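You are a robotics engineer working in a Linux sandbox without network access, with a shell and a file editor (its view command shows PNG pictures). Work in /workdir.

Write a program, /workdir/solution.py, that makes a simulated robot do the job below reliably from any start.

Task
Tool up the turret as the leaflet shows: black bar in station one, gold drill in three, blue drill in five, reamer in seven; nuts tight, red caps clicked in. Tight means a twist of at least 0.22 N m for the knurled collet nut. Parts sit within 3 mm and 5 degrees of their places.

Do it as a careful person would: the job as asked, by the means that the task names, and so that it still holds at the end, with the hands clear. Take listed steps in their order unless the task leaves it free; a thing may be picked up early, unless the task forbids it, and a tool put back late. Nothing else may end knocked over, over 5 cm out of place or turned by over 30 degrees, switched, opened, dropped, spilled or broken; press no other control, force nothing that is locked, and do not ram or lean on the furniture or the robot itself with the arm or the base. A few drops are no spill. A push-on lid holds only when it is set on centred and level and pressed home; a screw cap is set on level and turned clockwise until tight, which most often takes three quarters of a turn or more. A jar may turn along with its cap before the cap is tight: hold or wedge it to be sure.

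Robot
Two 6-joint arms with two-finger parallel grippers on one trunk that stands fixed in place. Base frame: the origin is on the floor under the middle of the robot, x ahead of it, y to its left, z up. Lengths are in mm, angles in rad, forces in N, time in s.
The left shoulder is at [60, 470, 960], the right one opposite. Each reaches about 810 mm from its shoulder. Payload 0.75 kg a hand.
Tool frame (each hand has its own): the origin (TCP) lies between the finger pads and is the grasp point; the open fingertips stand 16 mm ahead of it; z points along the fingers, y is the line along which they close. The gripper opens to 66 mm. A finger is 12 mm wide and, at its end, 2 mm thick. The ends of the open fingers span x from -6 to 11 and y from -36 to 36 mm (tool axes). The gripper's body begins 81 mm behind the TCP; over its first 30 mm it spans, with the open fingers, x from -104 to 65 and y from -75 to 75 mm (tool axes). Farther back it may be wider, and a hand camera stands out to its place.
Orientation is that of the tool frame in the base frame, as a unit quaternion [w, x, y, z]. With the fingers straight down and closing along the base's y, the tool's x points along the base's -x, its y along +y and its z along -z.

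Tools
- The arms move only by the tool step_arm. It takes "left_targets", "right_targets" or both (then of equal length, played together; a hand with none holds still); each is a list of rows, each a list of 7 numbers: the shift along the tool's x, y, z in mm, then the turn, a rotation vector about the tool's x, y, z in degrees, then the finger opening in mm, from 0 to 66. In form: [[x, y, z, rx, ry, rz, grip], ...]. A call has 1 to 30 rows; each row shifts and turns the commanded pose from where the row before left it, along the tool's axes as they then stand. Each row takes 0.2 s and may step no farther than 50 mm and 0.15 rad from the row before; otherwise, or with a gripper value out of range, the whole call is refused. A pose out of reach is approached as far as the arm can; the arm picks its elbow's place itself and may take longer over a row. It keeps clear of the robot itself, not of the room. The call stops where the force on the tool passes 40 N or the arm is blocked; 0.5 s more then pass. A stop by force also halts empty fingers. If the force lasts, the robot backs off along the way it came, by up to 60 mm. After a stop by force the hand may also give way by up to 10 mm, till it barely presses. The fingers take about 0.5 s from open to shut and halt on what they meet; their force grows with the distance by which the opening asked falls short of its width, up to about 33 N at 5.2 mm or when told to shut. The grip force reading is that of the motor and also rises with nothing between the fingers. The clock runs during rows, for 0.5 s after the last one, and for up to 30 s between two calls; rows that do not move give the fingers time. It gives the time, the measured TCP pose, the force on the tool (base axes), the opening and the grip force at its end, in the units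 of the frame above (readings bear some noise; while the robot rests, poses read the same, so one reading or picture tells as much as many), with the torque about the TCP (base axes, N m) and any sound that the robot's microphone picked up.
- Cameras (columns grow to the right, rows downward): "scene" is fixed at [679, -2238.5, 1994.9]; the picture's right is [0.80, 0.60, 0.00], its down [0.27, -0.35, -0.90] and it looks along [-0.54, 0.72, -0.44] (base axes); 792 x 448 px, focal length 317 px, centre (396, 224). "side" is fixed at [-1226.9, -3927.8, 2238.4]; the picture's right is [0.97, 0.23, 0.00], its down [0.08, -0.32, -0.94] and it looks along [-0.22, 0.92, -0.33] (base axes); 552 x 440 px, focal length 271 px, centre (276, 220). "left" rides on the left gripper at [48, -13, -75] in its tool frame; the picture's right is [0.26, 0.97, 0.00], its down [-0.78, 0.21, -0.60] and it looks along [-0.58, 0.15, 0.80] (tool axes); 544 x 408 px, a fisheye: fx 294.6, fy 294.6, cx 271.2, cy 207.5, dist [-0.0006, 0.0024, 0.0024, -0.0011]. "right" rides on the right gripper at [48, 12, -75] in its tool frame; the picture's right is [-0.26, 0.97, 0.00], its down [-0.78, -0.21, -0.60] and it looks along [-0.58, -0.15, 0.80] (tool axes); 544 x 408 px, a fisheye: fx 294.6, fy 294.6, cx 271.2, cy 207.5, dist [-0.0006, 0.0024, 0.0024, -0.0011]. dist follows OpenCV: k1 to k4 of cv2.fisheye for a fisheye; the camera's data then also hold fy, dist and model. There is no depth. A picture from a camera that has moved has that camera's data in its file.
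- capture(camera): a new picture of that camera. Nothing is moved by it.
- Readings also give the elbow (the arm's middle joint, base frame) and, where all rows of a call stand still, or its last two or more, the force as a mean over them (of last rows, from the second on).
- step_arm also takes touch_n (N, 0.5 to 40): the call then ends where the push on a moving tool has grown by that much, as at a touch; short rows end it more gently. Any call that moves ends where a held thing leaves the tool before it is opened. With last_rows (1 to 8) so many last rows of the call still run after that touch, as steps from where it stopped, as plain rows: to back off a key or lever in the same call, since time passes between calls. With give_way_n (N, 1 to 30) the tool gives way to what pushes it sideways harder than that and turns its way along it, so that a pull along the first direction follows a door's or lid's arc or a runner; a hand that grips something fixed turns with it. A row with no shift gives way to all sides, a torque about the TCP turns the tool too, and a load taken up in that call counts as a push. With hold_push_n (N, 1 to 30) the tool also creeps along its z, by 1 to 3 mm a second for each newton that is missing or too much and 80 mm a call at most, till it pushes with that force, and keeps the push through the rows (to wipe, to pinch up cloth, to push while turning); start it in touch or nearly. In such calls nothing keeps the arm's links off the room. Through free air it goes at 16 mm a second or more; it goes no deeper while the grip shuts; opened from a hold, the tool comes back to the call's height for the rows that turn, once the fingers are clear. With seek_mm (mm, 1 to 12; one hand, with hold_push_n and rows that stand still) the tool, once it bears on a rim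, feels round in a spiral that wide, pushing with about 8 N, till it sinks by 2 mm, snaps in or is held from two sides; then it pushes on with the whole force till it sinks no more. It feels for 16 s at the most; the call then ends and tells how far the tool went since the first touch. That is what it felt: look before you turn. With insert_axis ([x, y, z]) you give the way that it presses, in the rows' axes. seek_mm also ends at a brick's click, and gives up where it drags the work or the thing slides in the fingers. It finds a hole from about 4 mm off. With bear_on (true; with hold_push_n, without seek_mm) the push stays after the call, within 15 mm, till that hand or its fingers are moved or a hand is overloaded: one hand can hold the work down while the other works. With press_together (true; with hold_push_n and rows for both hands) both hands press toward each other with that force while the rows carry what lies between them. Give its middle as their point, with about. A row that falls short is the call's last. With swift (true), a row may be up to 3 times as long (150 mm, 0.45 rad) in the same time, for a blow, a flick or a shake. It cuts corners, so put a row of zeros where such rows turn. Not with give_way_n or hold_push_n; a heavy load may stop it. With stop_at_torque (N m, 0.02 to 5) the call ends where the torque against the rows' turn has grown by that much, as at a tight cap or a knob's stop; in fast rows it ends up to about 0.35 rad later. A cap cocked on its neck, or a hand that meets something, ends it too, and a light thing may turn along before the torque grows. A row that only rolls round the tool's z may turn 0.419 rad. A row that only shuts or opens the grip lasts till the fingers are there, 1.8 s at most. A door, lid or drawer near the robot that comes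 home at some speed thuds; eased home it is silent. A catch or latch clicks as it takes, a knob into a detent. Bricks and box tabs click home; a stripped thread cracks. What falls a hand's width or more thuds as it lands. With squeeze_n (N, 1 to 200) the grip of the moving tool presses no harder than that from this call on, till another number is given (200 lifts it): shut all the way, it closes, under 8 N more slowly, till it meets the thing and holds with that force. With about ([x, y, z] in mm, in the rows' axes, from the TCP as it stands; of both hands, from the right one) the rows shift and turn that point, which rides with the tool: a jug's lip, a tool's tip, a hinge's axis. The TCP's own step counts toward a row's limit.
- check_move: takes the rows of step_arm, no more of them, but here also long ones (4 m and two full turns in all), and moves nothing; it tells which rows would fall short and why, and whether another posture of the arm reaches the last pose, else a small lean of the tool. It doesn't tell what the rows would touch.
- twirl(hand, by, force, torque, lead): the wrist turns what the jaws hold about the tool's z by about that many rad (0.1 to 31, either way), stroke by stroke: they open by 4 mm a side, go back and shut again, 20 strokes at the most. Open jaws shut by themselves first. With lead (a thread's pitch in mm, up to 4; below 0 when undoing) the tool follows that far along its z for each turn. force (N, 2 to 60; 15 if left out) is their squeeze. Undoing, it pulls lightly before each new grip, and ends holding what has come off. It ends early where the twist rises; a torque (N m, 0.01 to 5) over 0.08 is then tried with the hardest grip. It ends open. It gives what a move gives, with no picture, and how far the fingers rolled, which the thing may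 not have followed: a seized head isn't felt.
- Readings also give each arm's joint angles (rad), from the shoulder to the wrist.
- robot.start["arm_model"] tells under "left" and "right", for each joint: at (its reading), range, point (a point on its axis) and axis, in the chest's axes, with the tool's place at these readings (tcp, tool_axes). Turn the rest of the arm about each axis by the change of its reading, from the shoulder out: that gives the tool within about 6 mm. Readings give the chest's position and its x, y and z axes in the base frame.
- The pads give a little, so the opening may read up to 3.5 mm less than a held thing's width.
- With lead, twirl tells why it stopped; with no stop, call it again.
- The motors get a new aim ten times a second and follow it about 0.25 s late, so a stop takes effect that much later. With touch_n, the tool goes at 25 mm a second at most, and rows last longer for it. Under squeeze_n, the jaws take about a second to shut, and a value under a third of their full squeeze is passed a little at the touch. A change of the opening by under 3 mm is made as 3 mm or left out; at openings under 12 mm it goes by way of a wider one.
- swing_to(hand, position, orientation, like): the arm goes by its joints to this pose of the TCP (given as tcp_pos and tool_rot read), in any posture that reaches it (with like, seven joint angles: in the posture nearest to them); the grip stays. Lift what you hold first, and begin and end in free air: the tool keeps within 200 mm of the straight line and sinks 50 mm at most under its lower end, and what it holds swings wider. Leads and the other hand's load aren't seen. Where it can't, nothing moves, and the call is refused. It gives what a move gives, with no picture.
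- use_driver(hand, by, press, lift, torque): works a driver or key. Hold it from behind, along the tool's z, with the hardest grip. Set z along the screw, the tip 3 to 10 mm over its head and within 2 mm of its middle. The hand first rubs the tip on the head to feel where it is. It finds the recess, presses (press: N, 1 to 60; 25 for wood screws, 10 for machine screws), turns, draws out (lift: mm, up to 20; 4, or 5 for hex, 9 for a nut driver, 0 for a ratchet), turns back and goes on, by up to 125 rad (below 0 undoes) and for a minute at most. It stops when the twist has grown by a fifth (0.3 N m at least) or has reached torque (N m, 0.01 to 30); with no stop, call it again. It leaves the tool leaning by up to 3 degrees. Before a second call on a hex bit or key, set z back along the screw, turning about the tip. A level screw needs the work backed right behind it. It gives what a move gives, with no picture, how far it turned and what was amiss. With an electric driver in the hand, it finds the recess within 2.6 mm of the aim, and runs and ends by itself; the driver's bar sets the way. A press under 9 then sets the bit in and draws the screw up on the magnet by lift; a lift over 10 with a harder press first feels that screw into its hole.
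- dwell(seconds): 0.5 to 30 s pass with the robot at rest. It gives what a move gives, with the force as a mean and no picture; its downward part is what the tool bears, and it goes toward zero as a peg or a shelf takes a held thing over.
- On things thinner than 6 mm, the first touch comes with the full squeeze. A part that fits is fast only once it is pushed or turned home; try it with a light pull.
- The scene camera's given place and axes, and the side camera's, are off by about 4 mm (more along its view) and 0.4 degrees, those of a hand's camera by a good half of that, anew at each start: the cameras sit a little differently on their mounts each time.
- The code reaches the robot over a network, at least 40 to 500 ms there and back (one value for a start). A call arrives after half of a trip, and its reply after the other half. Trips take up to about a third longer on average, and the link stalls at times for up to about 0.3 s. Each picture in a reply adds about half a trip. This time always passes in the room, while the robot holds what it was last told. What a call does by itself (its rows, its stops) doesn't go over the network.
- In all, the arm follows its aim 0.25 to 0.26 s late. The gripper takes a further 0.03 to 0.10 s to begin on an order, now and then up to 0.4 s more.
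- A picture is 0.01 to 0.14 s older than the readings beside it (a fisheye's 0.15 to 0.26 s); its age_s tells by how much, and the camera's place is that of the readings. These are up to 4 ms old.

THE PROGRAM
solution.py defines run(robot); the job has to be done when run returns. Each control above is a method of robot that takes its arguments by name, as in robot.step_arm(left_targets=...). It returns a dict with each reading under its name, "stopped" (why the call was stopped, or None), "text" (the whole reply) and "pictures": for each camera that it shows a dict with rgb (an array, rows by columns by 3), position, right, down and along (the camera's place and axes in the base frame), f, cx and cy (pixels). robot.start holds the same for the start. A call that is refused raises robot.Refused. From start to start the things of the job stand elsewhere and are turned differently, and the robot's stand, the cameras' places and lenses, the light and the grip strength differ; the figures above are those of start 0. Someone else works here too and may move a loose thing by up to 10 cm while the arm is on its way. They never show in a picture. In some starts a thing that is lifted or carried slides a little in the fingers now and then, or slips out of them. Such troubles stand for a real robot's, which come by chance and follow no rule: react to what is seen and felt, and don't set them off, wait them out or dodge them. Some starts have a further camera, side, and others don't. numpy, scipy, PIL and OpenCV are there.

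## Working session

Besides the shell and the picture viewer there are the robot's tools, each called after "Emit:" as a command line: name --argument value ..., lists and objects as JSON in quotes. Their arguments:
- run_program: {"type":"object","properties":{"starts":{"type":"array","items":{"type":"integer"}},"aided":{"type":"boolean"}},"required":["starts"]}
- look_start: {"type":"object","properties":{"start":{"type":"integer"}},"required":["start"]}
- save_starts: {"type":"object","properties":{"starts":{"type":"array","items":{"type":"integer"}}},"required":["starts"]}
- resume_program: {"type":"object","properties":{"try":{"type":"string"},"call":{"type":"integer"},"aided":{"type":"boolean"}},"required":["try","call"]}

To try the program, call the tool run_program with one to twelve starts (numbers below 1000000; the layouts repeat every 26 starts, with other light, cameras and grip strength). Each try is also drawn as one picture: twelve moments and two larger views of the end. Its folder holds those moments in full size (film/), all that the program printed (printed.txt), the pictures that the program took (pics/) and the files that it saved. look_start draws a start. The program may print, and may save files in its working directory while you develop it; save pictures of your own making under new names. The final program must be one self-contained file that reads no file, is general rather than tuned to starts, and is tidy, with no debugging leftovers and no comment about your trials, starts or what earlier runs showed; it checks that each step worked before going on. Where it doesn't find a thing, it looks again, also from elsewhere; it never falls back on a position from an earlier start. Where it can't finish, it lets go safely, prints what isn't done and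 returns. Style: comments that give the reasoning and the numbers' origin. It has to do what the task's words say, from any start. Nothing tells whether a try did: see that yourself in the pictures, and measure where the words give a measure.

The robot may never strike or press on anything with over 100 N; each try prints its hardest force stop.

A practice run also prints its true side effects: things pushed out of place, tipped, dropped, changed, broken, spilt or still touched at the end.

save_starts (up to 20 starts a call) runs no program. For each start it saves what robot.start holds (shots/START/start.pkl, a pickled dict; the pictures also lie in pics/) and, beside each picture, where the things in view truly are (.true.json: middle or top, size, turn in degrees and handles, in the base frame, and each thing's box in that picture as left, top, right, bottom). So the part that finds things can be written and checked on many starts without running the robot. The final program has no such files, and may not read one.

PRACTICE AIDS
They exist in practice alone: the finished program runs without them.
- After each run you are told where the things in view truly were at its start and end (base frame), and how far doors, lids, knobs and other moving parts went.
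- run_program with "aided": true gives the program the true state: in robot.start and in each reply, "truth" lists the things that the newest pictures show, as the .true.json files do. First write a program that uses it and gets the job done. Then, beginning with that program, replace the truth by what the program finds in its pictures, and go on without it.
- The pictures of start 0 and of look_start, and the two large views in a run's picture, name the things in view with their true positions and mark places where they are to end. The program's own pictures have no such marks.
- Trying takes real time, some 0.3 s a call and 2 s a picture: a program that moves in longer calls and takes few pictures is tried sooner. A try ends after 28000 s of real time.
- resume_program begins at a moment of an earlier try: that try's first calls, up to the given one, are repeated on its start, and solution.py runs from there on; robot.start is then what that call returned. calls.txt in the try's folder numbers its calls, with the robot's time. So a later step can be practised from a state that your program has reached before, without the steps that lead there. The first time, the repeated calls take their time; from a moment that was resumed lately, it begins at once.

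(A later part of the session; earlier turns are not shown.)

```bash
cd /workdir && ls -d runs/063* && for s in 203 206 207 210; do echo "== $s"; ls -la runs/063_start$s 2>/dev/null | head -20; done; wc -l src/*.py; cat xlog.py; cat ex14.py; cat exdrop.py
```

```text
runs/063_start200
runs/063_start201
runs/063_start202
runs/063_start203
runs/063_start204
runs/063_start205
runs/063_start206
runs/063_start207
runs/063_start209
runs/063_start210
runs/063_start211
runs/063_start214
== 203
total 544
drwxr-xr-x   4 agent agent   4096 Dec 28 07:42 .
drwxr-xr-x 151 agent agent   4096 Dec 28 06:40 ..
drwxr-xr-x   2 agent agent  20480 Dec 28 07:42 .link
-rw-r--r--   1 agent agent   6704 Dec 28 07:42 log.txt
drwxr-xr-x   2 agent agent  12288 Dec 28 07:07 pics
-rw-r--r--   1 agent agent    106 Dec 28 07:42 printed.txt
-rw-r--r--   1 agent agent 160436 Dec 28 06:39 solution.py
-rw-r--r--   1 agent agent  34714 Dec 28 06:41 state_0.pkl
-rw-r--r--   1 agent agent  37704 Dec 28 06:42 state_1.pkl
-rw-r--r--   1 agent agent  40694 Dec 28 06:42 state_2.pkl
-rw-r--r--   1 agent agent  43118 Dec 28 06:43 state_3.pkl
-rw-r--r--   1 agent agent  44976 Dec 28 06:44 state_4.pkl
-rw-r--r--   1 agent agent  46834 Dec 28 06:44 state_5.pkl
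-rw-r--r--   1 agent agent  73912 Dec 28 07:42 state_6.pkl
== 206
total 800
drwxr-xr-x   4 agent agent   4096 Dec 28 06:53 .
drwxr-xr-x 151 agent agent   4096 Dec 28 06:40 ..
drwxr-xr-x   2 agent agent  36864 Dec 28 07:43 .link
-rw-r--r--   1 agent agent  13090 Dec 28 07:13 log.txt
drwxr-xr-x   2 agent agent  12288 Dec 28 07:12 pics
-rw-r--r--   1 agent agent     45 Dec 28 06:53 printed.txt
-rw-r--r--   1 agent agent 160436 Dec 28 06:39 solution.py
-rw-r--r--   1 agent agent  35846 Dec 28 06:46 state_0.pkl
-rw-r--r--   1 agent agent  38836 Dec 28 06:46 state_1.pkl
-rw-r--r--   1 agent agent  65180 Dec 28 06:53 state_10.pkl
-rw-r--r--   1 agent agent  41826 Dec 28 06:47 state_2.pkl
-rw-r--r--   1 agent agent  44816 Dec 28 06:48 state_3.pkl
-rw-r--r--   1 agent agent  47806 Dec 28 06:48 state_4.pkl
-rw-r--r--   1 agent agent  49664 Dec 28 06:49 state_5.pkl
-rw-r--r--   1 agent agent  52654 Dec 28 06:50 state_6.pkl
-rw-r--r--   1 agent agent  55644 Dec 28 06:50 state_7.pkl
-rw-r--r--   1 agent agent  58634 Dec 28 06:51 state_8.pkl
-rw-r--r--   1 agent agent  62190 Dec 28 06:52 state_9.pkl
== 207
total 348
drwxr-xr-x   4 agent agent   4096 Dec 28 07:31 .
drwxr-xr-x 151 agent agent   4096 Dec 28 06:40 ..
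drwxr-xr-x   2 agent agent  16384 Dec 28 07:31 .link
-rw-r--r--   1 agent agent   1979 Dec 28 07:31 log.txt
drwxr-xr-x   2 agent agent  12288 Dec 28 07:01 pics
-rw-r--r--   1 agent agent     42 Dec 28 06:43 printed.txt
-rw-r--r--   1 agent agent 160436 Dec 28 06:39 solution.py
-rw-r--r--   1 agent agent  35846 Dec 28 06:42 state_0.pkl
-rw-r--r--   1 agent agent  38836 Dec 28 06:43 state_1.pkl
-rw-r--r--   1 agent agent  67619 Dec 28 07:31 state_2.pkl
== 210
total 596
drwxr-xr-x   4 agent agent   4096 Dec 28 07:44 .
drwxr-xr-x 151 agent agent   4096 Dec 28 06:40 ..
drwxr-xr-x   2 agent agent  20480 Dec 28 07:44 .link
-rw-r--r--   1 agent agent   6100 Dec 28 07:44 log.txt
drwxr-xr-x   2 agent agent  12288 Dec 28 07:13 pics
-rw-r--r--   1 agent agent    103 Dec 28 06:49 printed.txt
-rw-r--r--   1 agent agent 160436 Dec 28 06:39 solution.py
-rw-r--r--   1 agent agent  37544 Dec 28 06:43 state_0.pkl
-rw-r--r--   1 agent agent  40534 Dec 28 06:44 state_1.pkl
-rw-r--r--   1 agent agent  51932 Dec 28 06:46 state_2.pkl
-rw-r--r--   1 agent agent  53790 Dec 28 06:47 state_3.pkl
-rw-r--r--   1 agent agent  56780 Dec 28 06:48 state_4.pkl
-rw-r--r--   1 agent agent  59204 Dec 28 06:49 state_5.pkl
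-rw-r--r--   1 agent agent  77792 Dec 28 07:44 state_6.pkl
   265 src/a_geom.py
   242 src/b_vision.py
   223 src/c_bench.py
   132 src/d_parts.py
   139 src/e_room.py
   290 src/f_rig.py
   352 src/g_find.py
   221 src/h_eyes.py
   345 src/i_plan.py
   435 src/j_hands.py
   361 src/k_job.py
  3005 total


import pickle,time,resource
resource.setrlimit(resource.RLIMIT_DATA,(1_200_000_000,)*2)
np.set_printoptions(precision=1,suppress=True,linewidth=200)
LOGF=open('log.txt','w')
ROBOT=[None]
def log(*a): print(*a,file=LOGF,flush=True)
class Spy:
    def __init__(s,robot): s._r=robot; s.start=robot.start; s.Refused=robot.Refused; s.n=0; s.last=robot.start; s.truth=[]; s.O=None; ROBOT[0]=s; s.moves=[]
    def __getattr__(s,name):
        def f(**k):
            r=getattr(s._r,name)(**k); s.n+=1; s.last=r
            if name=='capture': s.truth=r.get('truth') or []
            if r.get('stopped') or r.get('heard'): log('      !!',s.n,r.get('stopped'),r.get('heard'))
            if s.O is None:
                d=[t for t in s.truth if t['name']=='twist drill']
                if d: d=d[0]['centre'];s.O=np.array([round((d[0]-60)/5)*5,round((d[1]+192.5)/10)*10,740.])
            return r
        return f
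SAVED=[];SERVO=[]
def wrap_method(cls,name):
    def deco(fn):
        old=getattr(cls,name)
        setattr(cls,name,lambda self,*a,**k: fn(old,self,*a,**k))
    return deco
@wrap_method(Scout,'look')
def _(old,self,hand):
    v=old(self,hand);B=self.bench.inv();R=ROBOT[0];load=self.rig.arms[hand].load
    pic=dict(R.last['pictures'][hand]);pic['jpg']=cv2.imencode('.jpg',pic.pop('rgb'),[cv2.IMWRITE_JPEG_QUALITY,96])[1]
    SAVED.append(dict(hand=hand,pic=pic,q=v.q,opening=v.opening,anchored=v.anchored,camera=P2(B@v.camera),
        mount=P2(self.calibration.mounts[hand]),bench=P2(self.bench),call=R.n,truth=R.truth,O=R.O,
        parts=[(p.kind.name,P2(B@p.pose)) for p in self.parts if p.pose],held=(load.kind.name,P2(load.grasp)) if load else None,
        other=B(v.blockers[0].points) if v.blockers else None,otherr=v.blockers[0].radii if v.blockers else None))
    v.index=len(SAVED)-1
    return v
def save_views(): pickle.dump(SAVED,open('views.pkl','wb'));pickle.dump(SERVO,open('servo.pkl','wb'))
KN={'boring holder':BORING_HOLDER,'collet holder':COLLET_HOLDER,'reducing sleeve':SLEEVE,'spring collet':COLLET,'knurled collet nut':NUT,'blanking cap':CAP,'twist drill':GOLD_DRILL,'boring bar':BLACK_BAR,'reamer':REAMER,'short spot drill':BLUE_DRILL}
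KINDS={k.name:k for k in KN.values()}
def vs_truth(sc,kind,pose):
    R=ROBOT[0]
    c=[t for t in R.truth if KN.get(t['name']) is kind]
    if not c or R.O is None: return ''
    p=sc.bench.inv()(pose(UP*kind.length/2))+R.O
    t=min(c,key=lambda t:norm(t['centre']-p));return 'T%s t%d/%d y%d'%(np.array(t['centre'])-p,t['tilt'],angle_between(pose.R[:,2],UP)/DEG+.5,t['yaw'])
@wrap_method(Rig,'follow')
def _(old,self,hand,path,*a,**k):
    arm=self.arms[hand];q0,aim,way=arm.q.copy(),arm.aim,arm.way.copy()
    try: old(self,hand,path,*a,**k)
    finally: SERVO.append(dict(hand=hand,q0=q0,aim=aim,way0=way,way=arm.way.copy(),goal=path[-1],n=len(path),q=arm.q.copy(),k=k,call=ROBOT[0].n,F=arm.force,M=arm.moment,load=arm.load and arm.load.kind.name))
@wrap_method(Scout,'confirm')
def _(old,self,part,views):
    p0=part.pose;f,g=(fit_at_rest(part.kind,p,views,self.bench,self.solids([part])) for p in (p0,part.kind.end_for_end(p0)))
    log('  confirm v',[v.index for v in views],[int(v.anchored) for v in views],'a%.2f c%.2f flip%.2f'%(f.agrees,f.coloured,credit(g)-credit(f)),'d',f.pose.p-p0.p,vs_truth(self,part.kind,f.pose))
    old(self,part,views)
@wrap_method(Carry,'take')
def _(old,self,site,ap):
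    log('TAKE',self.kind.name,self.hand,'lean %.0f h%.0f spin %.0f open %.0f cost %.1f'%(self.hold.lean/DEG,self.hold.height,ap.spin/DEG,ap.opening,ap.cost)+' STEEP'*ap.steep,self.scout.bench.inv()(site.pose.p),'lift',site.lift,'call',ROBOT[0].n,'t',self.rig.reply['time'])
    old(self,site,ap)
@wrap_method(Carry,'bring_over')
def _(old,self,site,ap):
    log(' PUT',self.scout.bench.inv()(site.pose.p),'spin %.0f cost %.1f'%(ap.spin/DEG,ap.cost)+' STEEP'*ap.steep,'lift',site.lift,'w',self.arm.opening,'call',ROBOT[0].n)
    old(self,site,ap)
@wrap_method(Carry,'look')
def _(old,self,*a):
    g=self.part.grasp;f=old(self,*a);g2=self.part.grasp;v=self.view
    log('  look%s v%d%s'%('@' if a else '',v.index,'' if v.anchored else '(free)'),'a%.2f n%d'%(f.agrees,f.count),'dfoot',v.tool.R@(g2.p-g.p),'dax %.1f'%(angle_between(g.R[:,2],g2.R[:,2])/DEG),'corr',self.scout.for_arm(v,v.tool).p-v.tool.p,
        *(['off',(v.tool@g2).p-self.site.mouth.point] if a else []),vs_truth(self.scout,self.kind,v.tool@g2))
    SAVED[-1]['held']=(self.kind.name,P2(g2))
    return f
@wrap_method(Carry,'find_mouth')
def _(old,self,m,pt):
    p=old(self,m,pt)
    if m and m.part: log('  mouth',p-pt,'a%.2f'%self.scout.refit(m.part,[self.view],SEATED).agrees,vs_truth(self.scout,m.part.kind,m.part.pose.shifted(p-pt)))
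    return p
TRACE=[None]
@wrap_method(Rig,'shift')
def _(old,self,hand,move):
    old(self,hand,move)
    if TRACE[0]: TRACE[0]()
def traced(name,ref):
    @wrap_method(Carry,name)
    def _(old,self,*a):
        out=[]
        def f():
            m=self.foot()-ref(self,*a);out.append('%.1f,%.1f,%.1f(%.0f)'%(*m,self.arm.lead[2]))
        f();TRACE[0]=f;r=None
        try: r=old(self,*a)
        finally: TRACE[0]=None;log('   '+name,r,' '.join(out),'F',self.arm.force,'lead',self.arm.lead,'call',ROBOT[0].n)
        return r
traced('feel_down',lambda s,p,*a:p);traced('lower',lambda s,l,*a:np.r_[(s.site.pose.p if s.site else s.foot())[:2],l]);traced('click_in',lambda s:s.site.pose.p)
@wrap_method(Job,'fit_at')
def _(old,self,step,views,*a):
    f=old(self,step,views,*a)
    if len(views)==1 or f.merit>.4: log(' AT',step,'v',[v.index for v in views],'a%.2f c%.2f n%d'%(f.agrees,f.coloured,f.count),self.scout.bench.inv()(f.pose.p)-station(step.number)*[1,1,0],'home',step.is_home(self.scout.bench,f.pose),vs_truth(self.scout,step.kind,f.pose),'t',self.rig.reply['time'])
    return f
@wrap_method(Job,'review')
def _(old,self,views):
    for step in self.steps:
      if step.part:
        near=views_of(step.part.middle,views,self.scout.solids([step.part]));f=near and self.scout.refit(step.part,near,SEATED)
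        if f: REV.append('%s%d %.2f/%d'%(step.kind.name[:3],step.number,f.merit,f.count))
    old(self,views)
    log('REVIEW',' '.join(REV));REV.clear()
REV=[]
@wrap_method(Job,'take_stock')
def _(old,self):
    old(self);log('STOCK missing',[k.name for k in self.scout.missing()],'odd',[(p.kind.name,self.scout.bench.inv()(p.middle).round(),round(angle_between(p.pose.R[:,2],UP)/DEG)) for p in self.loose if angle_between(p.pose.R[:,2],UP)>3*DEG],'call',ROBOT[0].n)
@wrap_method(Job,'set_aside')
def _(old,self,part,*a):
    log('ASIDE',part.kind.name);r=old(self,part,*a);log('ASIDE',r);return r
_print=print
def print(*a,**k):
    if 'file' in k: return _print(*a,**k)
    _print(*a,**k);log('PRINT',*a,'call',ROBOT[0].n)
@wrap_method(Spanner,'arrive')
def _(old,self):
    log('SPANNER',self.hand,'lean %.0f spin %.0f stroke %.0f off %.0f'%(self.hold.lean/DEG,self.spin/DEG,self.stroke/DEG,wrap(self.spin-self.stroke/2-heading(self.nut.pose.p-SHOULDER[self.hand]))/DEG),'call',ROBOT[0].n);old(self)
    log('   ',vs_truth(self.scout,NUT,self.nut.pose),'w',self.arm.opening,rel_yaw(self),'q',(self.arm.q/DEG).round())
def rel_yaw(sp,capture=False):
    R=ROBOT[0]
    if not R.truth: return ''
    if capture: R.capture(camera=sp.hand)
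    p=sp.scout.bench.inv()(sp.nut.pose.p)+R.O;out={t['name'][0]:t for t in R.truth if t['name'] in('collet holder','knurled collet nut') and norm((np.array(t['centre'])-p)[:2])<12}
    n,h=out.get('k'),out.get('c')
    return '[h%s rel %s t%s z%s]'%(h and h['yaw'],n and h and round((n['yaw']-h['yaw']+180)%360-180,1),n and n['tilt'],n and n['centre'][2])
SW=[]
@wrap_method(Spanner,'swing')
def _(old,self,a,b,*r,**k):
    old(self,a,b,*r,**k);arm=self.arm
    if self.side: SW.append((a!=b,self.side,self.twist(),norm(arm.force),-arm.force@unit(cross(UP,self.nut.pose.p-SHOULDER[self.hand]))))
    elif arm.grip==0 and a!=b:
        log('   swing got %.1f'%(wrap(heading(self.rig.tool(self.hand).R[:,1])-heading(self.tool(b).R[:,1]))/DEG),self.rig.tool(self.hand)(self.hold.pad)-self.tool(b)(self.hold.pad),'F',arm.force,'tw %.2f'%self.twist())
@wrap_method(Spanner,'wedged_stroke')
def _(old,self,side):
    SW.clear();r=None
    try: r=old(self,side);return r
    finally:
        ramp=[s for s in SW if not s[0]];go=[s for s in SW if s[0]]
        log('   wedge',r and '%.2f'%r,'lead %.2f tw0 %.2f push %.0f>%.0f maxF %.0f'%(SW[-1][1],ramp[-1][2],ramp[-1][4],SW[-1][4],max(s[3] for s in SW)) if ramp else '',' '.join('%.2f'%s[2] for s in go),'w',self.arm.opening,rel_yaw(self,True),'call',ROBOT[0].n)
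def dump_state(job,tag):
    R=ROBOT[0];pickle.dump(dict(get_state(job),O=R.O),open(f'state_{tag}.pkl','wb'));log('STATE',tag,'call',R.n,'t',job.rig.reply['time'])
def load_state(job,path):
    st=pickle.load(open(path,'rb'));set_state(job,st);ROBOT[0].O=st['O']
COUNT=[0]
@wrap_method(Job,'do')
def _(old,self,step):
    dump_state(self,str(COUNT[0]));COUNT[0]+=1;log('DO',step,step.number,'f',step.failures);old(self,step)
@wrap_method(Carry,'drag')
def _(old,self,other,end):
    B=self.scout.bench.inv();log('DRAG',other.kind.name,B(other.pose.p),B(end),'call',ROBOT[0].n);old(self,other,end);log('DRAGGED',B(other.pose.p))
_shove=shove
def shove(scout,part,hand,first,shift):
    log('SHOVE',part.kind.name,hand,scout.bench.inv()(first.p),first.R[:,2],shift,'call',ROBOT[0].n);_shove(scout,part,hand,first,shift)
_makeshift=makeshift
def makeshift(rig,site):
    r=_makeshift(rig,site);log('MAKESHIFT',site.kind.name,len(site.holds));return r
@wrap_method(Scout,'close_ups')
def _(old,self,t):
    r=old(self,t);log('CLOSE',self.bench.inv()(t),[v.index for v in r]);return r
_run=run
def run(robot):
    global MOST_FAILURES
    MOST_FAILURES=4
    try: _run(Spy(robot))
    finally: save_views()

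import random,os
RNG=random.Random(os.getcwd()+str(time.time()))
DROP=[None];DROPPED=set();CUR=[None]
@wrap_method(Job,'do')
def _(old,self,step):
    CUR[0]=step;old(self,step)
@wrap_method(Carry,'bring_over')
def _(old,self,site,ap):
    p={NUT:.4,BORING_HOLDER:.35,COLLET_HOLDER:.25,COLLET:.2,SLEEVE:.08,CAP:.04}.get(self.kind,.04)
    if CUR[0] not in DROPPED and RNG.random()<p: DROPPED.add(CUR[0]);DROP[0]=True
    try: old(self,site,ap)
    finally: DROP[0]=None
@wrap_method(Rig,'send')
def _(old,self,hand,rows):
    arm=self.arms[hand]
    if DROP[0] and arm.load and len(rows)>3:
        DROP[0]=None;k=RNG.randrange(1,min(len(rows)-1,30));rows=[list(r) for r in rows[:k+1]]
        rows[-1][6]=arm.opening+7;old(self,hand,rows);arm.grip=rows[-1][6]
        log('DROP',arm.load.kind.name,'row',k,self.calibration.bench.inv()(arm.load.kind.lowest(self.tool(hand)@arm.load.grasp)))
        old(self,hand,[arm.row()]*2);self.set_grip(hand,0)
        raise Trouble('forced drop')
    return old(self,hand,rows)
@wrap_method(Carry,'lower')
def _(old,self,level,within=2.5):
    if within>2.5 and RNG.random()<P_EARLY:
        for _ in range(8):
            left=self.foot()[2]-(level+within-1.5)
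            if left<1: log('   EARLY',self.kind.name,self.foot()[2]-level);return
            self.sink(-UP*np.clip(left,2,6))
    old(self,level,within)
P_EARLY=0
```

```bash
cd /workdir && cat build.py && cat src/a_geom.py src/c_bench.py src/d_parts.py
```

```text
import glob,sys
def source(extra=()):
    return ''.join(open(f).read() for f in sorted(glob.glob('/workdir/src/*.py'))+list(extra))
if __name__=='__main__':
    open('/workdir/solution.py','w').write(source(sys.argv[1:]))
import itertools
import math
from functools import cached_property, lru_cache

import cv2
import numpy as np
from scipy.spatial.transform import Rotation

# Lengths are in mm and angles in rad, in the robot's base frame, unless a name says otherwise.
HANDS = ("left", "right")
OTHER = {"left": "right", "right": "left"}
UP = np.array([0.0, 0.0, 1.0])
DEG = math.pi / 180


# ---------------------------------------------------------------------------------- geometry
def norm(v):
    return math.sqrt(float(np.dot(v, v)))


def unit(v):
    return np.asarray(v, float) / (norm(v) + 1e-12)


def cross(a, b):
    a, b = np.asarray(a), np.asarray(b)
    return np.stack([a[..., 1] * b[..., 2] - a[..., 2] * b[..., 1],
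                     a[..., 2] * b[..., 0] - a[..., 0] * b[..., 2],
                     a[..., 0] * b[..., 1] - a[..., 1] * b[..., 0]], -1)


def wrap(a):
    return (a + math.pi) % (2 * math.pi) - math.pi


def angle_between(a, b):
    return math.atan2(norm(cross(a, b)), float(np.dot(a, b)))


def turn(w):
    """The rotation matrix of a rotation vector."""
    return cv2.Rodrigues(np.asarray(w, float))[0]


def turn_of(R):
    return Rotation.from_matrix(R).as_rotvec()


def turn_onto(a, b):
    """The least rotation that takes direction a to direction b."""
    axis = cross(a, b)
    return turn((unit(axis) if norm(axis) > 1e-9 else across(a)[0]) * angle_between(a, b))


def about_z(a):
    c, s = math.cos(a), math.sin(a)
    return np.array([[c, -s, 0], [s, c, 0], [0, 0, 1.0]])


def about_y(a):
    c, s = math.cos(a), math.sin(a)
    return np.array([[c, 0, s], [0, 1.0, 0], [-s, 0, c]])


def across(axis):
    """Two unit vectors square to the axis and to each other."""
    u = unit(cross(UP if abs(axis[2]) < 0.9 else [0, 1.0, 0], axis))
    return u, cross(axis, u)


def heading(v):
    return math.atan2(v[1], v[0])


def flat(a):
    return np.array([math.cos(a), math.sin(a), 0.0])


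def along(axis):
    """Axes with z along this one and y level."""
    return about_z(heading(axis)) @ about_y(angle_between(UP, axis))


class Pose:
    """A rigid frame: p is its origin, the columns of R are its axes."""

    def __init__(self, p, R=None):
        self.p = np.array(p, float)
        self.R = np.eye(3) if R is None else R

    def __matmul__(self, other):
        return Pose(self.p + self.R @ other.p, self.R @ other.R)

    def __call__(self, points):
        return np.asarray(points, float) @ self.R.T + self.p

    def inv(self):
        return Pose(-self.R.T @ self.p, self.R.T)

    def shifted(self, d):
        return Pose(self.p + d, self.R)

    def nudged(self, step):
        """Shifted by step[:3] and turned about its own origin by the rotation vector step[3:]."""
        return Pose(self.p + step[:3], turn(step[3:]) @ self.R)

    def turned(self, R, centre):
        return Pose(centre + R @ (self.p - centre), R @ self.R)

    def step_to(self, other):
        return np.r_[other.p - self.p, turn_of(other.R @ self.R.T)]


def aimed(towards, lean):
    """Tool axes with the fingers down, leaning so that they point towards that heading.

    The fingers close level. With a lean above 0 the camera is under the hand.
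    """
    return about_z(towards) @ about_y(-lean) @ np.diag([-1.0, 1.0, -1.0])


# -------------------------------------------------------------------------------- kinematics
# The links of robot.start["arm_model"], folded back to zero joint angles: a shoulder, an offset
# elbow and a wrist whose three axes meet. The arms are mirror images, hence the sign.
UPPER_ARM = np.array([59.6, 0.0, 300.0])
FOREARM, WRIST_TO_TCP = 300.0, 199.7
MIRROR = {"left": -1, "right": 1}
SHOULDER = {"left": np.array([60.0, 470.0, 960.0]), "right": np.array([60.0, -470.0, 960.0])}
REAL_JOINTS = [0, 1, 3, 4, 5, 6]  # the third of the seven readings is no joint
# Plans keep within the joints' ranges less a reserve, which is for the corrections on the way. The
# elbow and the wrist also keep from going straight, where a small move needs a large one of a joint.
JOINT_LOW = np.array([-1.9, -1.7, 0.38, -2.9, 0.20, -2.97])
JOINT_HIGH = np.array([1.9, 1.18, 2.95, 2.9, 2.14, 2.97])
JOINT_RESERVE = np.array([0.07, 0.07, 0.15, 0.07, 0.07, 0.07])


def links(hand, q):
    """The tool's pose, the joints' places (shoulder, elbow, wrist) and their six axes."""
    s = MIRROR[hand]
    R1 = about_z(s * q[0])
    R2 = R1 @ about_y(q[1])
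    R3 = R2 @ about_y(q[2])
    R4 = R3 @ about_z(s * q[3])
    R6 = R4 @ about_y(q[4]) @ about_z(s * q[5])
    elbow = SHOULDER[hand] + R2 @ UPPER_ARM
    wrist = elbow + R3[:, 2] * FOREARM
    axes = np.array([s * UP, R1[:, 1], R1[:, 1], s * R3[:, 2], R4[:, 1], s * R6[:, 2]])
    return Pose(wrist + R6[:, 2] * WRIST_TO_TCP, R6), np.array([SHOULDER[hand], elbow, wrist]), axes


def forward(hand, q):
    return links(hand, q)[0]


def jacobian(hand, q, point=None):
    """Shift of the point (the TCP if none is given) and turn of the tool for each joint."""
    tool, places, axes = links(hand, q)
    lever = (tool.p if point is None else point) - places[[0, 0, 1, 2, 2, 2]]
    return np.hstack([cross(axes, lever), axes]).T


def inverse(hand, pose):
    """The joint angles for a tool pose, elbow up and wrist bent down; None if it is too far."""
    s = MIRROR[hand]
    w = pose.p - pose.R[:, 2] * WRIST_TO_TCP - SHOULDER[hand]
    upper, offset = norm(UPPER_ARM), math.atan2(UPPER_ARM[0], UPPER_ARM[2])
    c = (w @ w - upper ** 2 - FOREARM ** 2) / (2 * upper * FOREARM)
    if abs(c) > 1:
        return None
    bend = math.acos(c)
    swing = heading(w)
    lift = (math.atan2(math.hypot(w[0], w[1]), w[2]) - offset
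            - math.atan2(FOREARM * math.sin(bend), upper + FOREARM * c))
    M = (about_z(swing) @ about_y(lift + bend + offset)).T @ pose.R
    return np.array([s * swing, lift, bend + offset, s * math.atan2(M[1, 2], M[0, 2]),
                     math.acos(max(-1.0, min(1.0, M[2, 2]))), s * math.atan2(M[2, 1], -M[2, 0])])


def joint_room(q):
    """How far the nearest joint is from the end of its usable range; below 0 outside it."""
    return -1.0 if q is None else float(min((q - JOINT_LOW).min(), (JOINT_HIGH - q).min()))


def beyond_reserve(q):
    return q is None or bool(((q < JOINT_LOW - JOINT_RESERVE) | (q > JOINT_HIGH + JOINT_RESERVE)).any())


# ------------------------------------------------------------------------------------ solids
class Prism:
    """An upright convex prism; corners go counter-clockwise in the frame of the pose."""

    def __init__(self, name, pose, corners, low, high):
        self.name, self.pose, self.low, self.high = name, pose, low, high
        self.corners = np.asarray(corners, float)
        sides = np.roll(self.corners, -1, 0) - self.corners
        out = np.c_[sides[:, 1], -sides[:, 0], np.zeros(len(sides))]
        out /= np.linalg.norm(out, axis=1)[:, None]
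        self.normals = np.vstack([out, UP, -UP]) @ pose.R.T
        self.offsets = np.r_[(out[:, :2] * self.corners).sum(1), high, -low] + self.normals @ pose.p
        middle = self.corners.mean(0)
        self.centre = pose([*middle, (low + high) / 2])
        self.reach = math.hypot(np.linalg.norm(self.corners - middle, axis=1).max(), (high - low) / 2)

    def distance(self, points):
        d = points @ self.normals.T - self.offsets
        side, top = d[..., :-2].max(-1), d[..., -2:].max(-1)
        return np.where((side > 0) & (top > 0), np.hypot(side, top), np.maximum(side, top))

    def hides(self, eye, points, grow=0.0):
        """Whether the line from the eye to each point passes through the solid."""
        gap = self.offsets + grow - self.normals @ eye
        rate = (points - eye) @ self.normals.T
        t = gap / np.where(np.abs(rate) < 1e-9, 1e-9, rate)
        enter = np.where(rate < 0, t, 0).max(-1)
        leave = np.where(rate >= 0, t, 1).min(-1)
        return np.maximum(enter, 0) < np.minimum(leave, 1)


class Rod:
    """A cylinder from the foot along the axis."""

    def __init__(self, name, foot, axis, length, radius):
        self.name, self.foot, self.axis, self.length, self.radius = name, foot, axis, length, radius
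        self.centre = foot + axis * length / 2
        self.reach = math.hypot(radius, length / 2)

    def distance(self, points):
        d = points - self.centre
        along = d @ self.axis
        side = np.sqrt(np.maximum((d * d).sum(-1) - along ** 2, 0)) - self.radius
        end = np.abs(along) - self.length / 2
        return np.where((side > 0) & (end > 0), np.hypot(side, end), np.maximum(side, end))

    def hides(self, eye, points, grow=0.0):
        e, d = eye - self.centre, points - eye
        e_along, d_along = e @ self.axis, d @ self.axis
        d_along = np.where(np.abs(d_along) < 1e-9, 1e-9, d_along)
        a = np.maximum((d * d).sum(-1) - d_along ** 2, 1e-9)
        b = d @ e - d_along * e_along
        disc = b * b - a * (e @ e - e_along ** 2 - (self.radius + grow) ** 2)
        root = np.sqrt(np.maximum(disc, 0))
        half = self.length / 2 + grow
        t1, t2 = (-half - e_along) / d_along, (half - e_along) / d_along
        enter = np.maximum(np.maximum((-b - root) / a, np.minimum(t1, t2)), 0)
        leave = np.minimum(np.minimum((-b + root) / a, np.maximum(t1, t2)), 1)
        return (disc > 0) & (enter < leave)


def rectangle(x0, x1, y0, y1):
    return [(x0, y0), (x1, y0), (x1, y1), (x0, y1)]


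def hidden(solids, eye, points, grow=0.0):
    out = np.zeros(points.shape[:-1], bool)
    if out.size == 0:
        return out
    cloud = points.reshape(-1, 3)
    middle = cloud.mean(0)
    spread = np.sqrt(((cloud - middle) ** 2).sum(1).max())
    sight = middle - eye
    for solid in solids:
        t = min(1.0, max(0.0, (solid.centre - eye) @ sight / (sight @ sight)))
        if norm(eye + t * sight - solid.centre) < solid.reach + spread + 2 * abs(grow):
            out |= solid.hides(eye, points, grow)
    return out


# ------------------------------------------------------------------------------- the fixtures
# Measured from calibrated hand camera pictures, in the bench's frame: its origin is on the table
# under the turret's middle, and station one lies towards -x.
TURRET_TOP, TURRET_APOTHEM, STATION_CIRCLE, STATION_RADIUS = 62.0, 116.1, 83.0, 10.25
HUB_RADIUS, HUB_TOP = 32.6, 65.3
OCTAGON = [TURRET_APOTHEM / math.cos(math.pi / 8) * flat((k + 0.5) * math.pi / 4)[:2] for k in range(8)]
# name: outline, top, holes, their radius
RACKS = {
    "holder rack": (rectangle(-45.3, 115.3, 164.8, 325.4), 43.6,
                    [(x, y) for x in (-5.1, 74.8) for y in (204.8, 284.7)], 10.8),
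    "small rack": (rectangle(-137.1, -12.7, -414.4, -165.5), 22.0,
                   [(x, y) for x in (-44.4, -106.2) for y in (-196.7, -258.5, -320.3, -382.1)], 10.65),
    "tool rack": (rectangle(32.3, 87.8, -385.2, -164.5), 33.0, [], 0.0)}
TOOL_SLOTS = [np.array([60.0, y, 5.0]) for y in (-192.5, -247.5, -302.5, -357.5)]
TABLE = rectangle(-215, 480, -595, 595)
LEAFLET_WIDTH, LEAFLET_DEPTH, LEAFLET_HEIGHT = 420.0, 193.0, 265.0


def station(number):
    """The middle of a station's mouth; they count counter-clockwise from the front."""
    return TURRET_TOP * UP - STATION_CIRCLE * flat((number - 1) * math.pi / 4)


HOLES = [station(number)[:2] for number in range(1, 9)] + [slot[:2] for slot in TOOL_SLOTS] + [
    hole for _, _, holes, _ in RACKS.values() for hole in holes]


def fixture_solids(bench):
    return [Prism("turret", bench, OCTAGON, 0, TURRET_TOP),
            Prism("turret base", bench, rectangle(-100, 100, -100, 100), 0, 10),
            Rod("hub", bench(UP * TURRET_TOP), UP, HUB_TOP - TURRET_TOP, HUB_RADIUS)
            ] + [Prism(name, bench, rack[0], 0, rack[1]) for name, rack in RACKS.items()]


def room_solids(bench, leaflet):
    """The bench with all that stands on and round it; leaflet is the middle of its front edge."""
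    half, slope = LEAFLET_WIDTH / 2, math.hypot(LEAFLET_DEPTH, LEAFLET_HEIGHT)
    sheet = bench @ leaflet @ Pose(np.zeros(3), about_y(math.atan2(LEAFLET_DEPTH, LEAFLET_HEIGHT)))
    return fixture_solids(bench) + [
        Prism("leaflet", sheet, rectangle(-2, 30, -half, half), 0, slope),
        Prism("leaflet base", bench @ leaflet, rectangle(0, LEAFLET_DEPTH, -half, half), 0, 4),
        Prism("table", bench, TABLE, -60, 0),
        Prism("tool chest", bench, rectangle(-50, 500, 625, 1400), -700, 235)]


def outline(corners, z, bright_inside):
    lines = []
    for a, b in zip(corners, np.roll(corners, -1, 0)):
        way = unit([*(b - np.asarray(a)), 0])
        lines.append(Edges.line([*a, z] + 3 * way, [*b, z] - 3 * way, 6, bright_inside * cross(way, UP)))
    return Edges.joined(lines)


@lru_cache(maxsize=None)
def fixture_edges():
    edges = [outline(OCTAGON, TURRET_TOP, 0), Edges.circle(UP * HUB_TOP, HUB_RADIUS, 36, 1)]
    edges += [Edges.circle(station(n), STATION_RADIUS, 18, 1) for n in range(1, 9)]
    for corners, top, holes, radius in RACKS.values():
        edges.append(outline(corners, top, 1))
        edges += [Edges.circle(np.array([*hole, top]), radius, 12, 1) for hole in holes]
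    return Edges.joined(edges)


def visible_fixture_edges(view, bench, solids):
    edges = fixture_edges().moved(bench)
    eye = view.camera.p
    # The hub's near rim lies between two dark faces; only its far half is an edge of the picture.
    on_hub = np.abs(edges.points[:, 2] - bench.p[2] - HUB_TOP) < 0.5
    edges = edges[~(on_hub & (((eye - edges.points) * edges.side).sum(1) < 0))]
    edges = edges[view.shows(edges.points)]
    lifted = edges.points + 0.6 * UP
    return edges[~hidden(fixture_solids(bench), eye, lifted) & ~hidden(solids, eye, lifted, 2.0)]


def find_turret(view, top):
    """Looks for the ring of black station mouths, as it would lie on the level z = top.

    Returns the pixels of the mouths, their station numbers and the ring's middle; or None.
    """
    size = 1.5
    xs, ys = np.arange(150, 850, size), np.arange(-450, 450, size)
    grid = np.stack([*np.meshgrid(xs, ys, indexing="ij"), np.full((len(xs), len(ys)), top)], -1)
    pixels = view.project(grid)
    grey = sample(view.image, pixels).max(-1)
    free = sample(view.free, pixels, cv2.INTER_NEAREST)
    # Closing with a disc wider than a mouth gives the brightness of the steel round it.
    around = cv2.morphologyEx(grey, cv2.MORPH_CLOSE, cv2.getStructuringElement(cv2.MORPH_ELLIPSE, (23, 23)))
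    _, _, boxes, centres = cv2.connectedComponentsWithStats(((grey < 0.6 * around) & (free > 0)).astype(np.uint8))
    area = boxes[:, 4] * size ** 2 / (math.pi * STATION_RADIUS ** 2)
    fill, aspect = boxes[:, 4] / np.maximum(boxes[:, 2] * boxes[:, 3], 1), boxes[:, 2] / np.maximum(boxes[:, 3], 1)
    keep = (area > 0.5) & (area < 1.7) & (fill > 0.65) & (aspect > 0.65) & (aspect < 1.55)
    spots = np.c_[xs[0] + centres[keep, 1] * size, ys[0] + centres[keep, 0] * size] @ [1, 1j]
    ring = np.array([station(n)[:2] @ [1, 1j] for n in range(1, 9)])
    best = None
    for a in spots:
        for b in spots:
            for n in range(8):
                # Two spots taken as the next but one stations fix the ring's size and turn. The
                # camera's pose is some degrees off as yet, so both may be off too.
                scale = (b - a) / (ring[(n + 2) % 8] - ring[n])
                if not 0.85 < abs(scale) < 1.18 or abs(np.angle(scale)) > math.pi / 8:
                    continue
                middle = a - scale * ring[n]
                gaps = np.abs(middle + scale * ring[:, None] - spots)
                hit = gaps.min(1) < 9
                merit = hit.sum() - gaps.min(1)[hit].mean() / 9
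                if hit.sum() >= 5 and (best is None or merit > best[0]):
                    best = merit, spots[gaps.argmin(1)[hit]], np.flatnonzero(hit) + 1, middle
    if best is None:
        return None
    _, found, numbers, middle = best
    points = np.c_[found.real, found.imag, np.full(len(found), top)]
    return view.project(points), numbers, np.array([middle.real, middle.imag, top])


# -------------------------------------------------------------------------------- calibration
def spread(mm, degrees):
    return np.r_[np.broadcast_to(mm, 3), np.broadcast_to(degrees, 3) * DEG]


class Calibration:
    """Where hands, cameras and bench truly are, from every picture that shows the fixtures.

    The readings come from the motors. What they are off by is, to about 0.1 degrees and 0.3 mm,
    a fixed angle at each joint. Each arm thus has 18 unknowns: six joint offsets, the camera's
    place on its mount and the arm's on the trunk. The bench has four: its place and its turn.
    So that what has been found stays valid, the bench is kept where it was first seen, and what
    is learnt of its place moves the robot instead.
    """

    ARM_DOUBT = np.r_[np.array([1.5, 1.0, 1.0, 4.0, 3.0, 4.0]) * DEG, spread([2, 2, 3], 0.3), spread(2.0, 0.3)]
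    BENCH_DOUBT = np.array([500, 500, 30, 0.3])
    PICTURE_DOUBT = np.diag(spread(0.5, 0.12) ** 2)  # play in the joints, steps of their encoders

    def __init__(self):
        self.guess = np.zeros(40)
        self.x = np.zeros(40)
        self.prior = np.diag(np.r_[self.ARM_DOUBT, self.ARM_DOUBT, self.BENCH_DOUBT] ** -2.0)
        self.doubt = np.linalg.inv(self.prior)
        self.sightings = []
        self.mount_sightings = []
        self.bench = Pose(np.zeros(3))
        self.mounts, self.trunks = {}, {}
        self.update()

    def arm(self, hand):
        return self.x[18 * HANDS.index(hand):][:18]

    def put_bench(self, origin):
        self.x[36:39] = self.guess[36:39] = origin
        self.bench = Pose(origin)
        self.update()

    def update(self):
        robot = self.bench @ Pose(self.x[36:39], about_z(self.x[39])).inv()
        for hand in HANDS:
            error = self.arm(hand)
            self.mounts[hand] = MOUNTS[hand].nudged(error[6:12])
            self.trunks[hand] = robot @ Pose(error[12:15]) @ Pose(np.zeros(3)).turned(turn(error[15:]), SHOULDER[hand])

    def tool(self, hand, q):
        """The tool's true pose at these joint readings."""
        return self.trunks[hand] @ forward(hand, q + self.arm(hand)[:6])

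    def camera(self, hand, q):
        """The camera's true pose, and how it moves against the bench with each unknown."""
        tool, mount, trunk = self.tool(hand, q), self.mounts[hand], self.trunks[hand]
        camera = tool @ mount
        J = np.zeros((6, 40))
        own = J[:, 18 * HANDS.index(hand):][:, :18]
        own[:, :6] = jacobian(hand, q + self.arm(hand)[:6], trunk.inv()(camera.p))
        own[:3, 6:9] = own[3:, 9:12] = tool.R
        own[:, 12:] = np.eye(6)
        own[:3, 15:] = cross(np.eye(3), camera.p - SHOULDER[hand]).T
        J[:3, 36:39] = -np.eye(3)
        J[:, 39] = -np.r_[cross(UP, camera.p - self.bench.p), UP]
        return camera, J

    def predict(self, hand, q):
        camera, J = self.camera(hand, q)
        return camera, J @ self.doubt @ J.T + self.PICTURE_DOUBT

    def add(self, hand, q, camera, information, pull):
        """Takes in a camera pose that was fitted to the fixtures."""
        # Without its prior the fit would have ended here; a picture's own errors cap its weight.
        camera = camera.nudged(np.linalg.solve(information + np.diag(spread(30, 6) ** -2), pull))
        information = information @ np.linalg.inv(np.eye(6) + self.PICTURE_DOUBT @ information)
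        self.sightings.append((hand, q, camera, information))
        # The first pictures were taken from all over; of the later ones the newest are enough.
        del self.sightings[40:-60]
        self.solve(4 if len(self.sightings) < 8 else 1)

    def add_mount(self, hand, mount, information):
        """Takes in a place of the camera that was fitted to the fingers."""
        floor = np.diag(spread(0.4, 0.3) ** 2)
        information = information @ np.linalg.inv(np.eye(6) + floor @ information)
        self.mount_sightings.append((hand, mount, information))
        self.solve(1)

    def solve(self, rounds):
        for _ in range(rounds):
            A, b = self.prior.copy(), self.prior @ (self.guess - self.x)
            for hand, q, seen, information in self.sightings:
                camera, J = self.camera(hand, q)
                miss = camera.step_to(seen)
                # A picture that was fitted wrongly must not drag the others along.
                weight = 1.0 if len(self.sightings) < 8 else 1 / (1 + miss @ information @ miss / 25)
                A += weight * J.T @ information @ J
                b += weight * J.T @ information @ miss
            for hand, mount, information in self.mount_sightings:
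                at = slice(18 * HANDS.index(hand) + 6, 18 * HANDS.index(hand) + 12)
                A[at, at] += information
                b[at] += information @ self.mounts[hand].step_to(mount)
            self.doubt = np.linalg.inv(A)
            self.x = self.x + self.doubt @ b
            self.update()

    def joints(self, hand, tool):
        """The joint readings at which the tool truly has this pose; None if it is too far."""
        q = inverse(hand, self.trunks[hand].inv() @ tool)
        return None if q is None else q - self.arm(hand)[:6]


# ---------------------------------------------------------------------------------- the parts
class Kind:
    """A turned part. Its own frame has the origin at the foot and z along the axis.

    sections lists, from the foot up, each one's top, its radius at the bottom and at the top.
    grips are the heights to hold it at, best first; coloured is the stretch that has its colour.
    bore is the radius of the hole in its top, foot_bore that of a different one in its foot.
    """

    def __init__(self, name, colour, sections, bore, grips, coloured=None, foot_bore=0):
        self.name, self.colour, self.grips, self.bore, self.foot_bore = name, colour, grips, bore, foot_bore
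        tops = [top for top, _, _ in sections]
        self.sections = [(low, *section) for low, section in zip([0.0] + tops, sections)]
        self.length = tops[-1]
        self.coloured = coloured or (0.0, self.length)
        self.radius = max(r for _, _, r in sections)
        self.stands = self.length < 10 * self.radius_at(0)  # what is more slender needs a hole to stand in

    def radius_at(self, z):
        low, top, first, last = next((s for s in self.sections if z <= s[1]), self.sections[-1])
        return first + (last - first) * (z - low) / (top - low)

    def rods(self, pose):
        return [Rod(self.name, pose(UP * low), pose.R[:, 2], top - low, max(first, last))
                for low, top, first, last in self.sections]

    @cached_property
    def balls(self):
        out = []
        for low, top, first, last in self.sections:
            size = min(6.0, (top - low) / 2)
            ring = max(first, last) - size
            for z in np.linspace(low + size, top - size, math.ceil((top - low) / (1.6 * size))):
                out += [(*(ring * flat(a))[:2], z, size)
                        for a in np.linspace(0, 2 * math.pi, 1 + round(4.5 * ring / size), endpoint=False)]
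        return np.array(out)

    @cached_property
    def core(self):
        """Points that lie inside the outline from any side."""
        return np.array([UP * z + 0.55 * self.radius_at(z) * flat(1.7 * k)
                         for k, z in enumerate(np.linspace(self.coloured[0] + 3, self.coloured[1] - 3, 40))])

    def lying_axis(self, towards):
        """The axis of the part as it lies on its side, with its top end towards that heading."""
        slants = np.arange(50, 111) * DEG
        heights = [self.resting(about_y(a)[:, 2], np.zeros(3))(UP * self.balance)[2] for a in slants]
        return about_z(towards) @ about_y(slants[np.argmin(heights)])[:, 2]

    @cached_property
    def balance(self):
        """The height of its centre of mass."""
        return np.average([(low + top) / 2 for low, top, _, _ in self.sections],
                          weights=[(top - low) * (first + last) ** 2 for low, top, first, last in self.sections])

    @cached_property
    def mass(self):
        """Roughly, in kg, as if it were solid steel."""
        return 7.85e-6 * math.pi * sum((top - low) * ((first + last) / 2) ** 2 for low, top, first, last in self.sections)

    def end_for_end(self, pose):
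        return pose @ Pose(UP * self.length, about_y(math.pi))

    def lowest(self, pose):
        """The part's lowest point; on end, the middle of its lower face."""
        axis = pose.R[:, 2]
        down = unit(axis * axis[2] - UP) * (abs(axis[2]) < 0.9999)
        return min((pose.p + z * axis + r * down for low, top, first, last in self.sections
                    for z, r in ((low, first), (top, last))), key=lambda point: point[2])

    def resting(self, axis, place):
        """The pose with this axis that has the middle over the place and the lowest point on its level."""
        pose = Pose(place - axis * self.length / 2, along(axis))
        return pose.shifted(UP * (place[2] - self.lowest(pose)[2]))

    def edges(self, pose, eye, spacing=2.0):
        """The rims and the outline as they show from the eye, in the base frame."""
        eye = pose.inv()(eye)
        found = []
        for i, (low, top, first, last) in enumerate(self.sections):
            below = self.sections[i - 1][3] if i else 0.0
            above = self.sections[i + 1][2:] if i + 1 < len(self.sections) else (0.0, 0.0)
            # A rim shows where the part steps in, or where a chamfer begins.
            for z, r, next_r in ((low, first, below), (top, last, min(above))):
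                if r > next_r + 1:
                    found.append(Edges.circle(UP * z, r, round(2 * math.pi * r / spacing)))
            # Where the line of sight grazes the section, be it a cylinder or a cone.
            grazing = (first + (last - first) * (eye[2] - low) / (top - low)) / (norm(eye[:2]) + 1e-9)
            if abs(grazing) < 0.95 and top - low > 3:
                for side in (-1, 1):
                    out = flat(heading(eye) + side * math.acos(grazing))
                    found.append(Edges.line(first * out + UP * (low + 1), last * out + UP * (top - 1), spacing))
        for z, r, faces_eye in ((self.length, self.bore, eye[2] > self.length), (0.0, self.foot_bore, eye[2] < 0)):
            if r and faces_eye:
                found.append(Edges.circle(UP * z, r, round(2 * math.pi * r / spacing), 1))
        edges = Edges.joined(found)
        body = [Rod(self.name, UP * low, UP, top - low, min(first, last)) for low, top, first, last in self.sections]
        on_bore = edges.side.any(1)
        return edges[on_bore | ~hidden(body, eye, edges.points, -0.15)].moved(pose)


# Measured from close pictures; the diameters also by shutting the fingers on them.
SHANK = 36.5
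BORING_HOLDER = Kind("boring holder", "black", [(SHANK, 9.75, 9.75), (70, 22.8, 22.8)], 9.9, [54, 67, 19, 8], (SHANK, 70))
COLLET_HOLDER = Kind("collet holder", "steel", [(SHANK, 9.75, 9.75), (53.8, 23, 23), (75.5, 15.9, 15.9)], 12.9, [65, 48, 74, 19, 8])
SLEEVE = Kind("reducing sleeve", "brass", [(29, 9.5, 9.5), (39, 15, 15)], 6.2, [38.5, 34, 42])
COLLET = Kind("spring collet", "steel", [(28, 9.3, 12), (36.3, 12, 12), (38, 12, 10.7)], 6.2, [36, 39.5])
NUT = Kind("collet nut", "black", [(25.8, 21, 21)], 8.9, [15, 23], foot_bore=16.4)
CAP = Kind("red cap", "red", [(14.5, 9.0, 9.4), (26, 15.2, 15.2), (27.6, 15.2, 13.5)], 0, [25.5, 20.5, 29, 5])
GOLD_DRILL = Kind("gold drill", "brass", [(108.5, 5.8, 5.8), (112, 5.8, 0.5)], 0, [52, 74, 100])
BLACK_BAR = Kind("black bar", "black", [(98, 5.8, 5.8)], 0, [52, 70, 85])
REAMER = Kind("reamer", "steel", [(102, 5.8, 5.8)], 0, [52, 74, 95])
BLUE_DRILL = Kind("blue drill", "blue", [(74.5, 5.8, 5.8), (80, 5.8, 0.5)], 0, [52, 68])
TOOLS = [GOLD_DRILL, BLACK_BAR, REAMER, BLUE_DRILL]
KIT = 4 * [CAP] + 2 * [COLLET_HOLDER, COLLET, NUT, BORING_HOLDER, SLEEVE] + TOOLS


class Part:
    def __init__(self, kind, pose):
        self.kind = kind
        self.pose = pose  # None while it is held or lost
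        self.grasp = None  # its pose in the frame of the tool that holds it
        self.step = None  # the step of the job that it has been fitted in

    @property
    def middle(self):
        return self.pose(UP * self.kind.length / 2)

    def solids(self, pose=None):
        return self.kind.rods(pose or self.pose)
```

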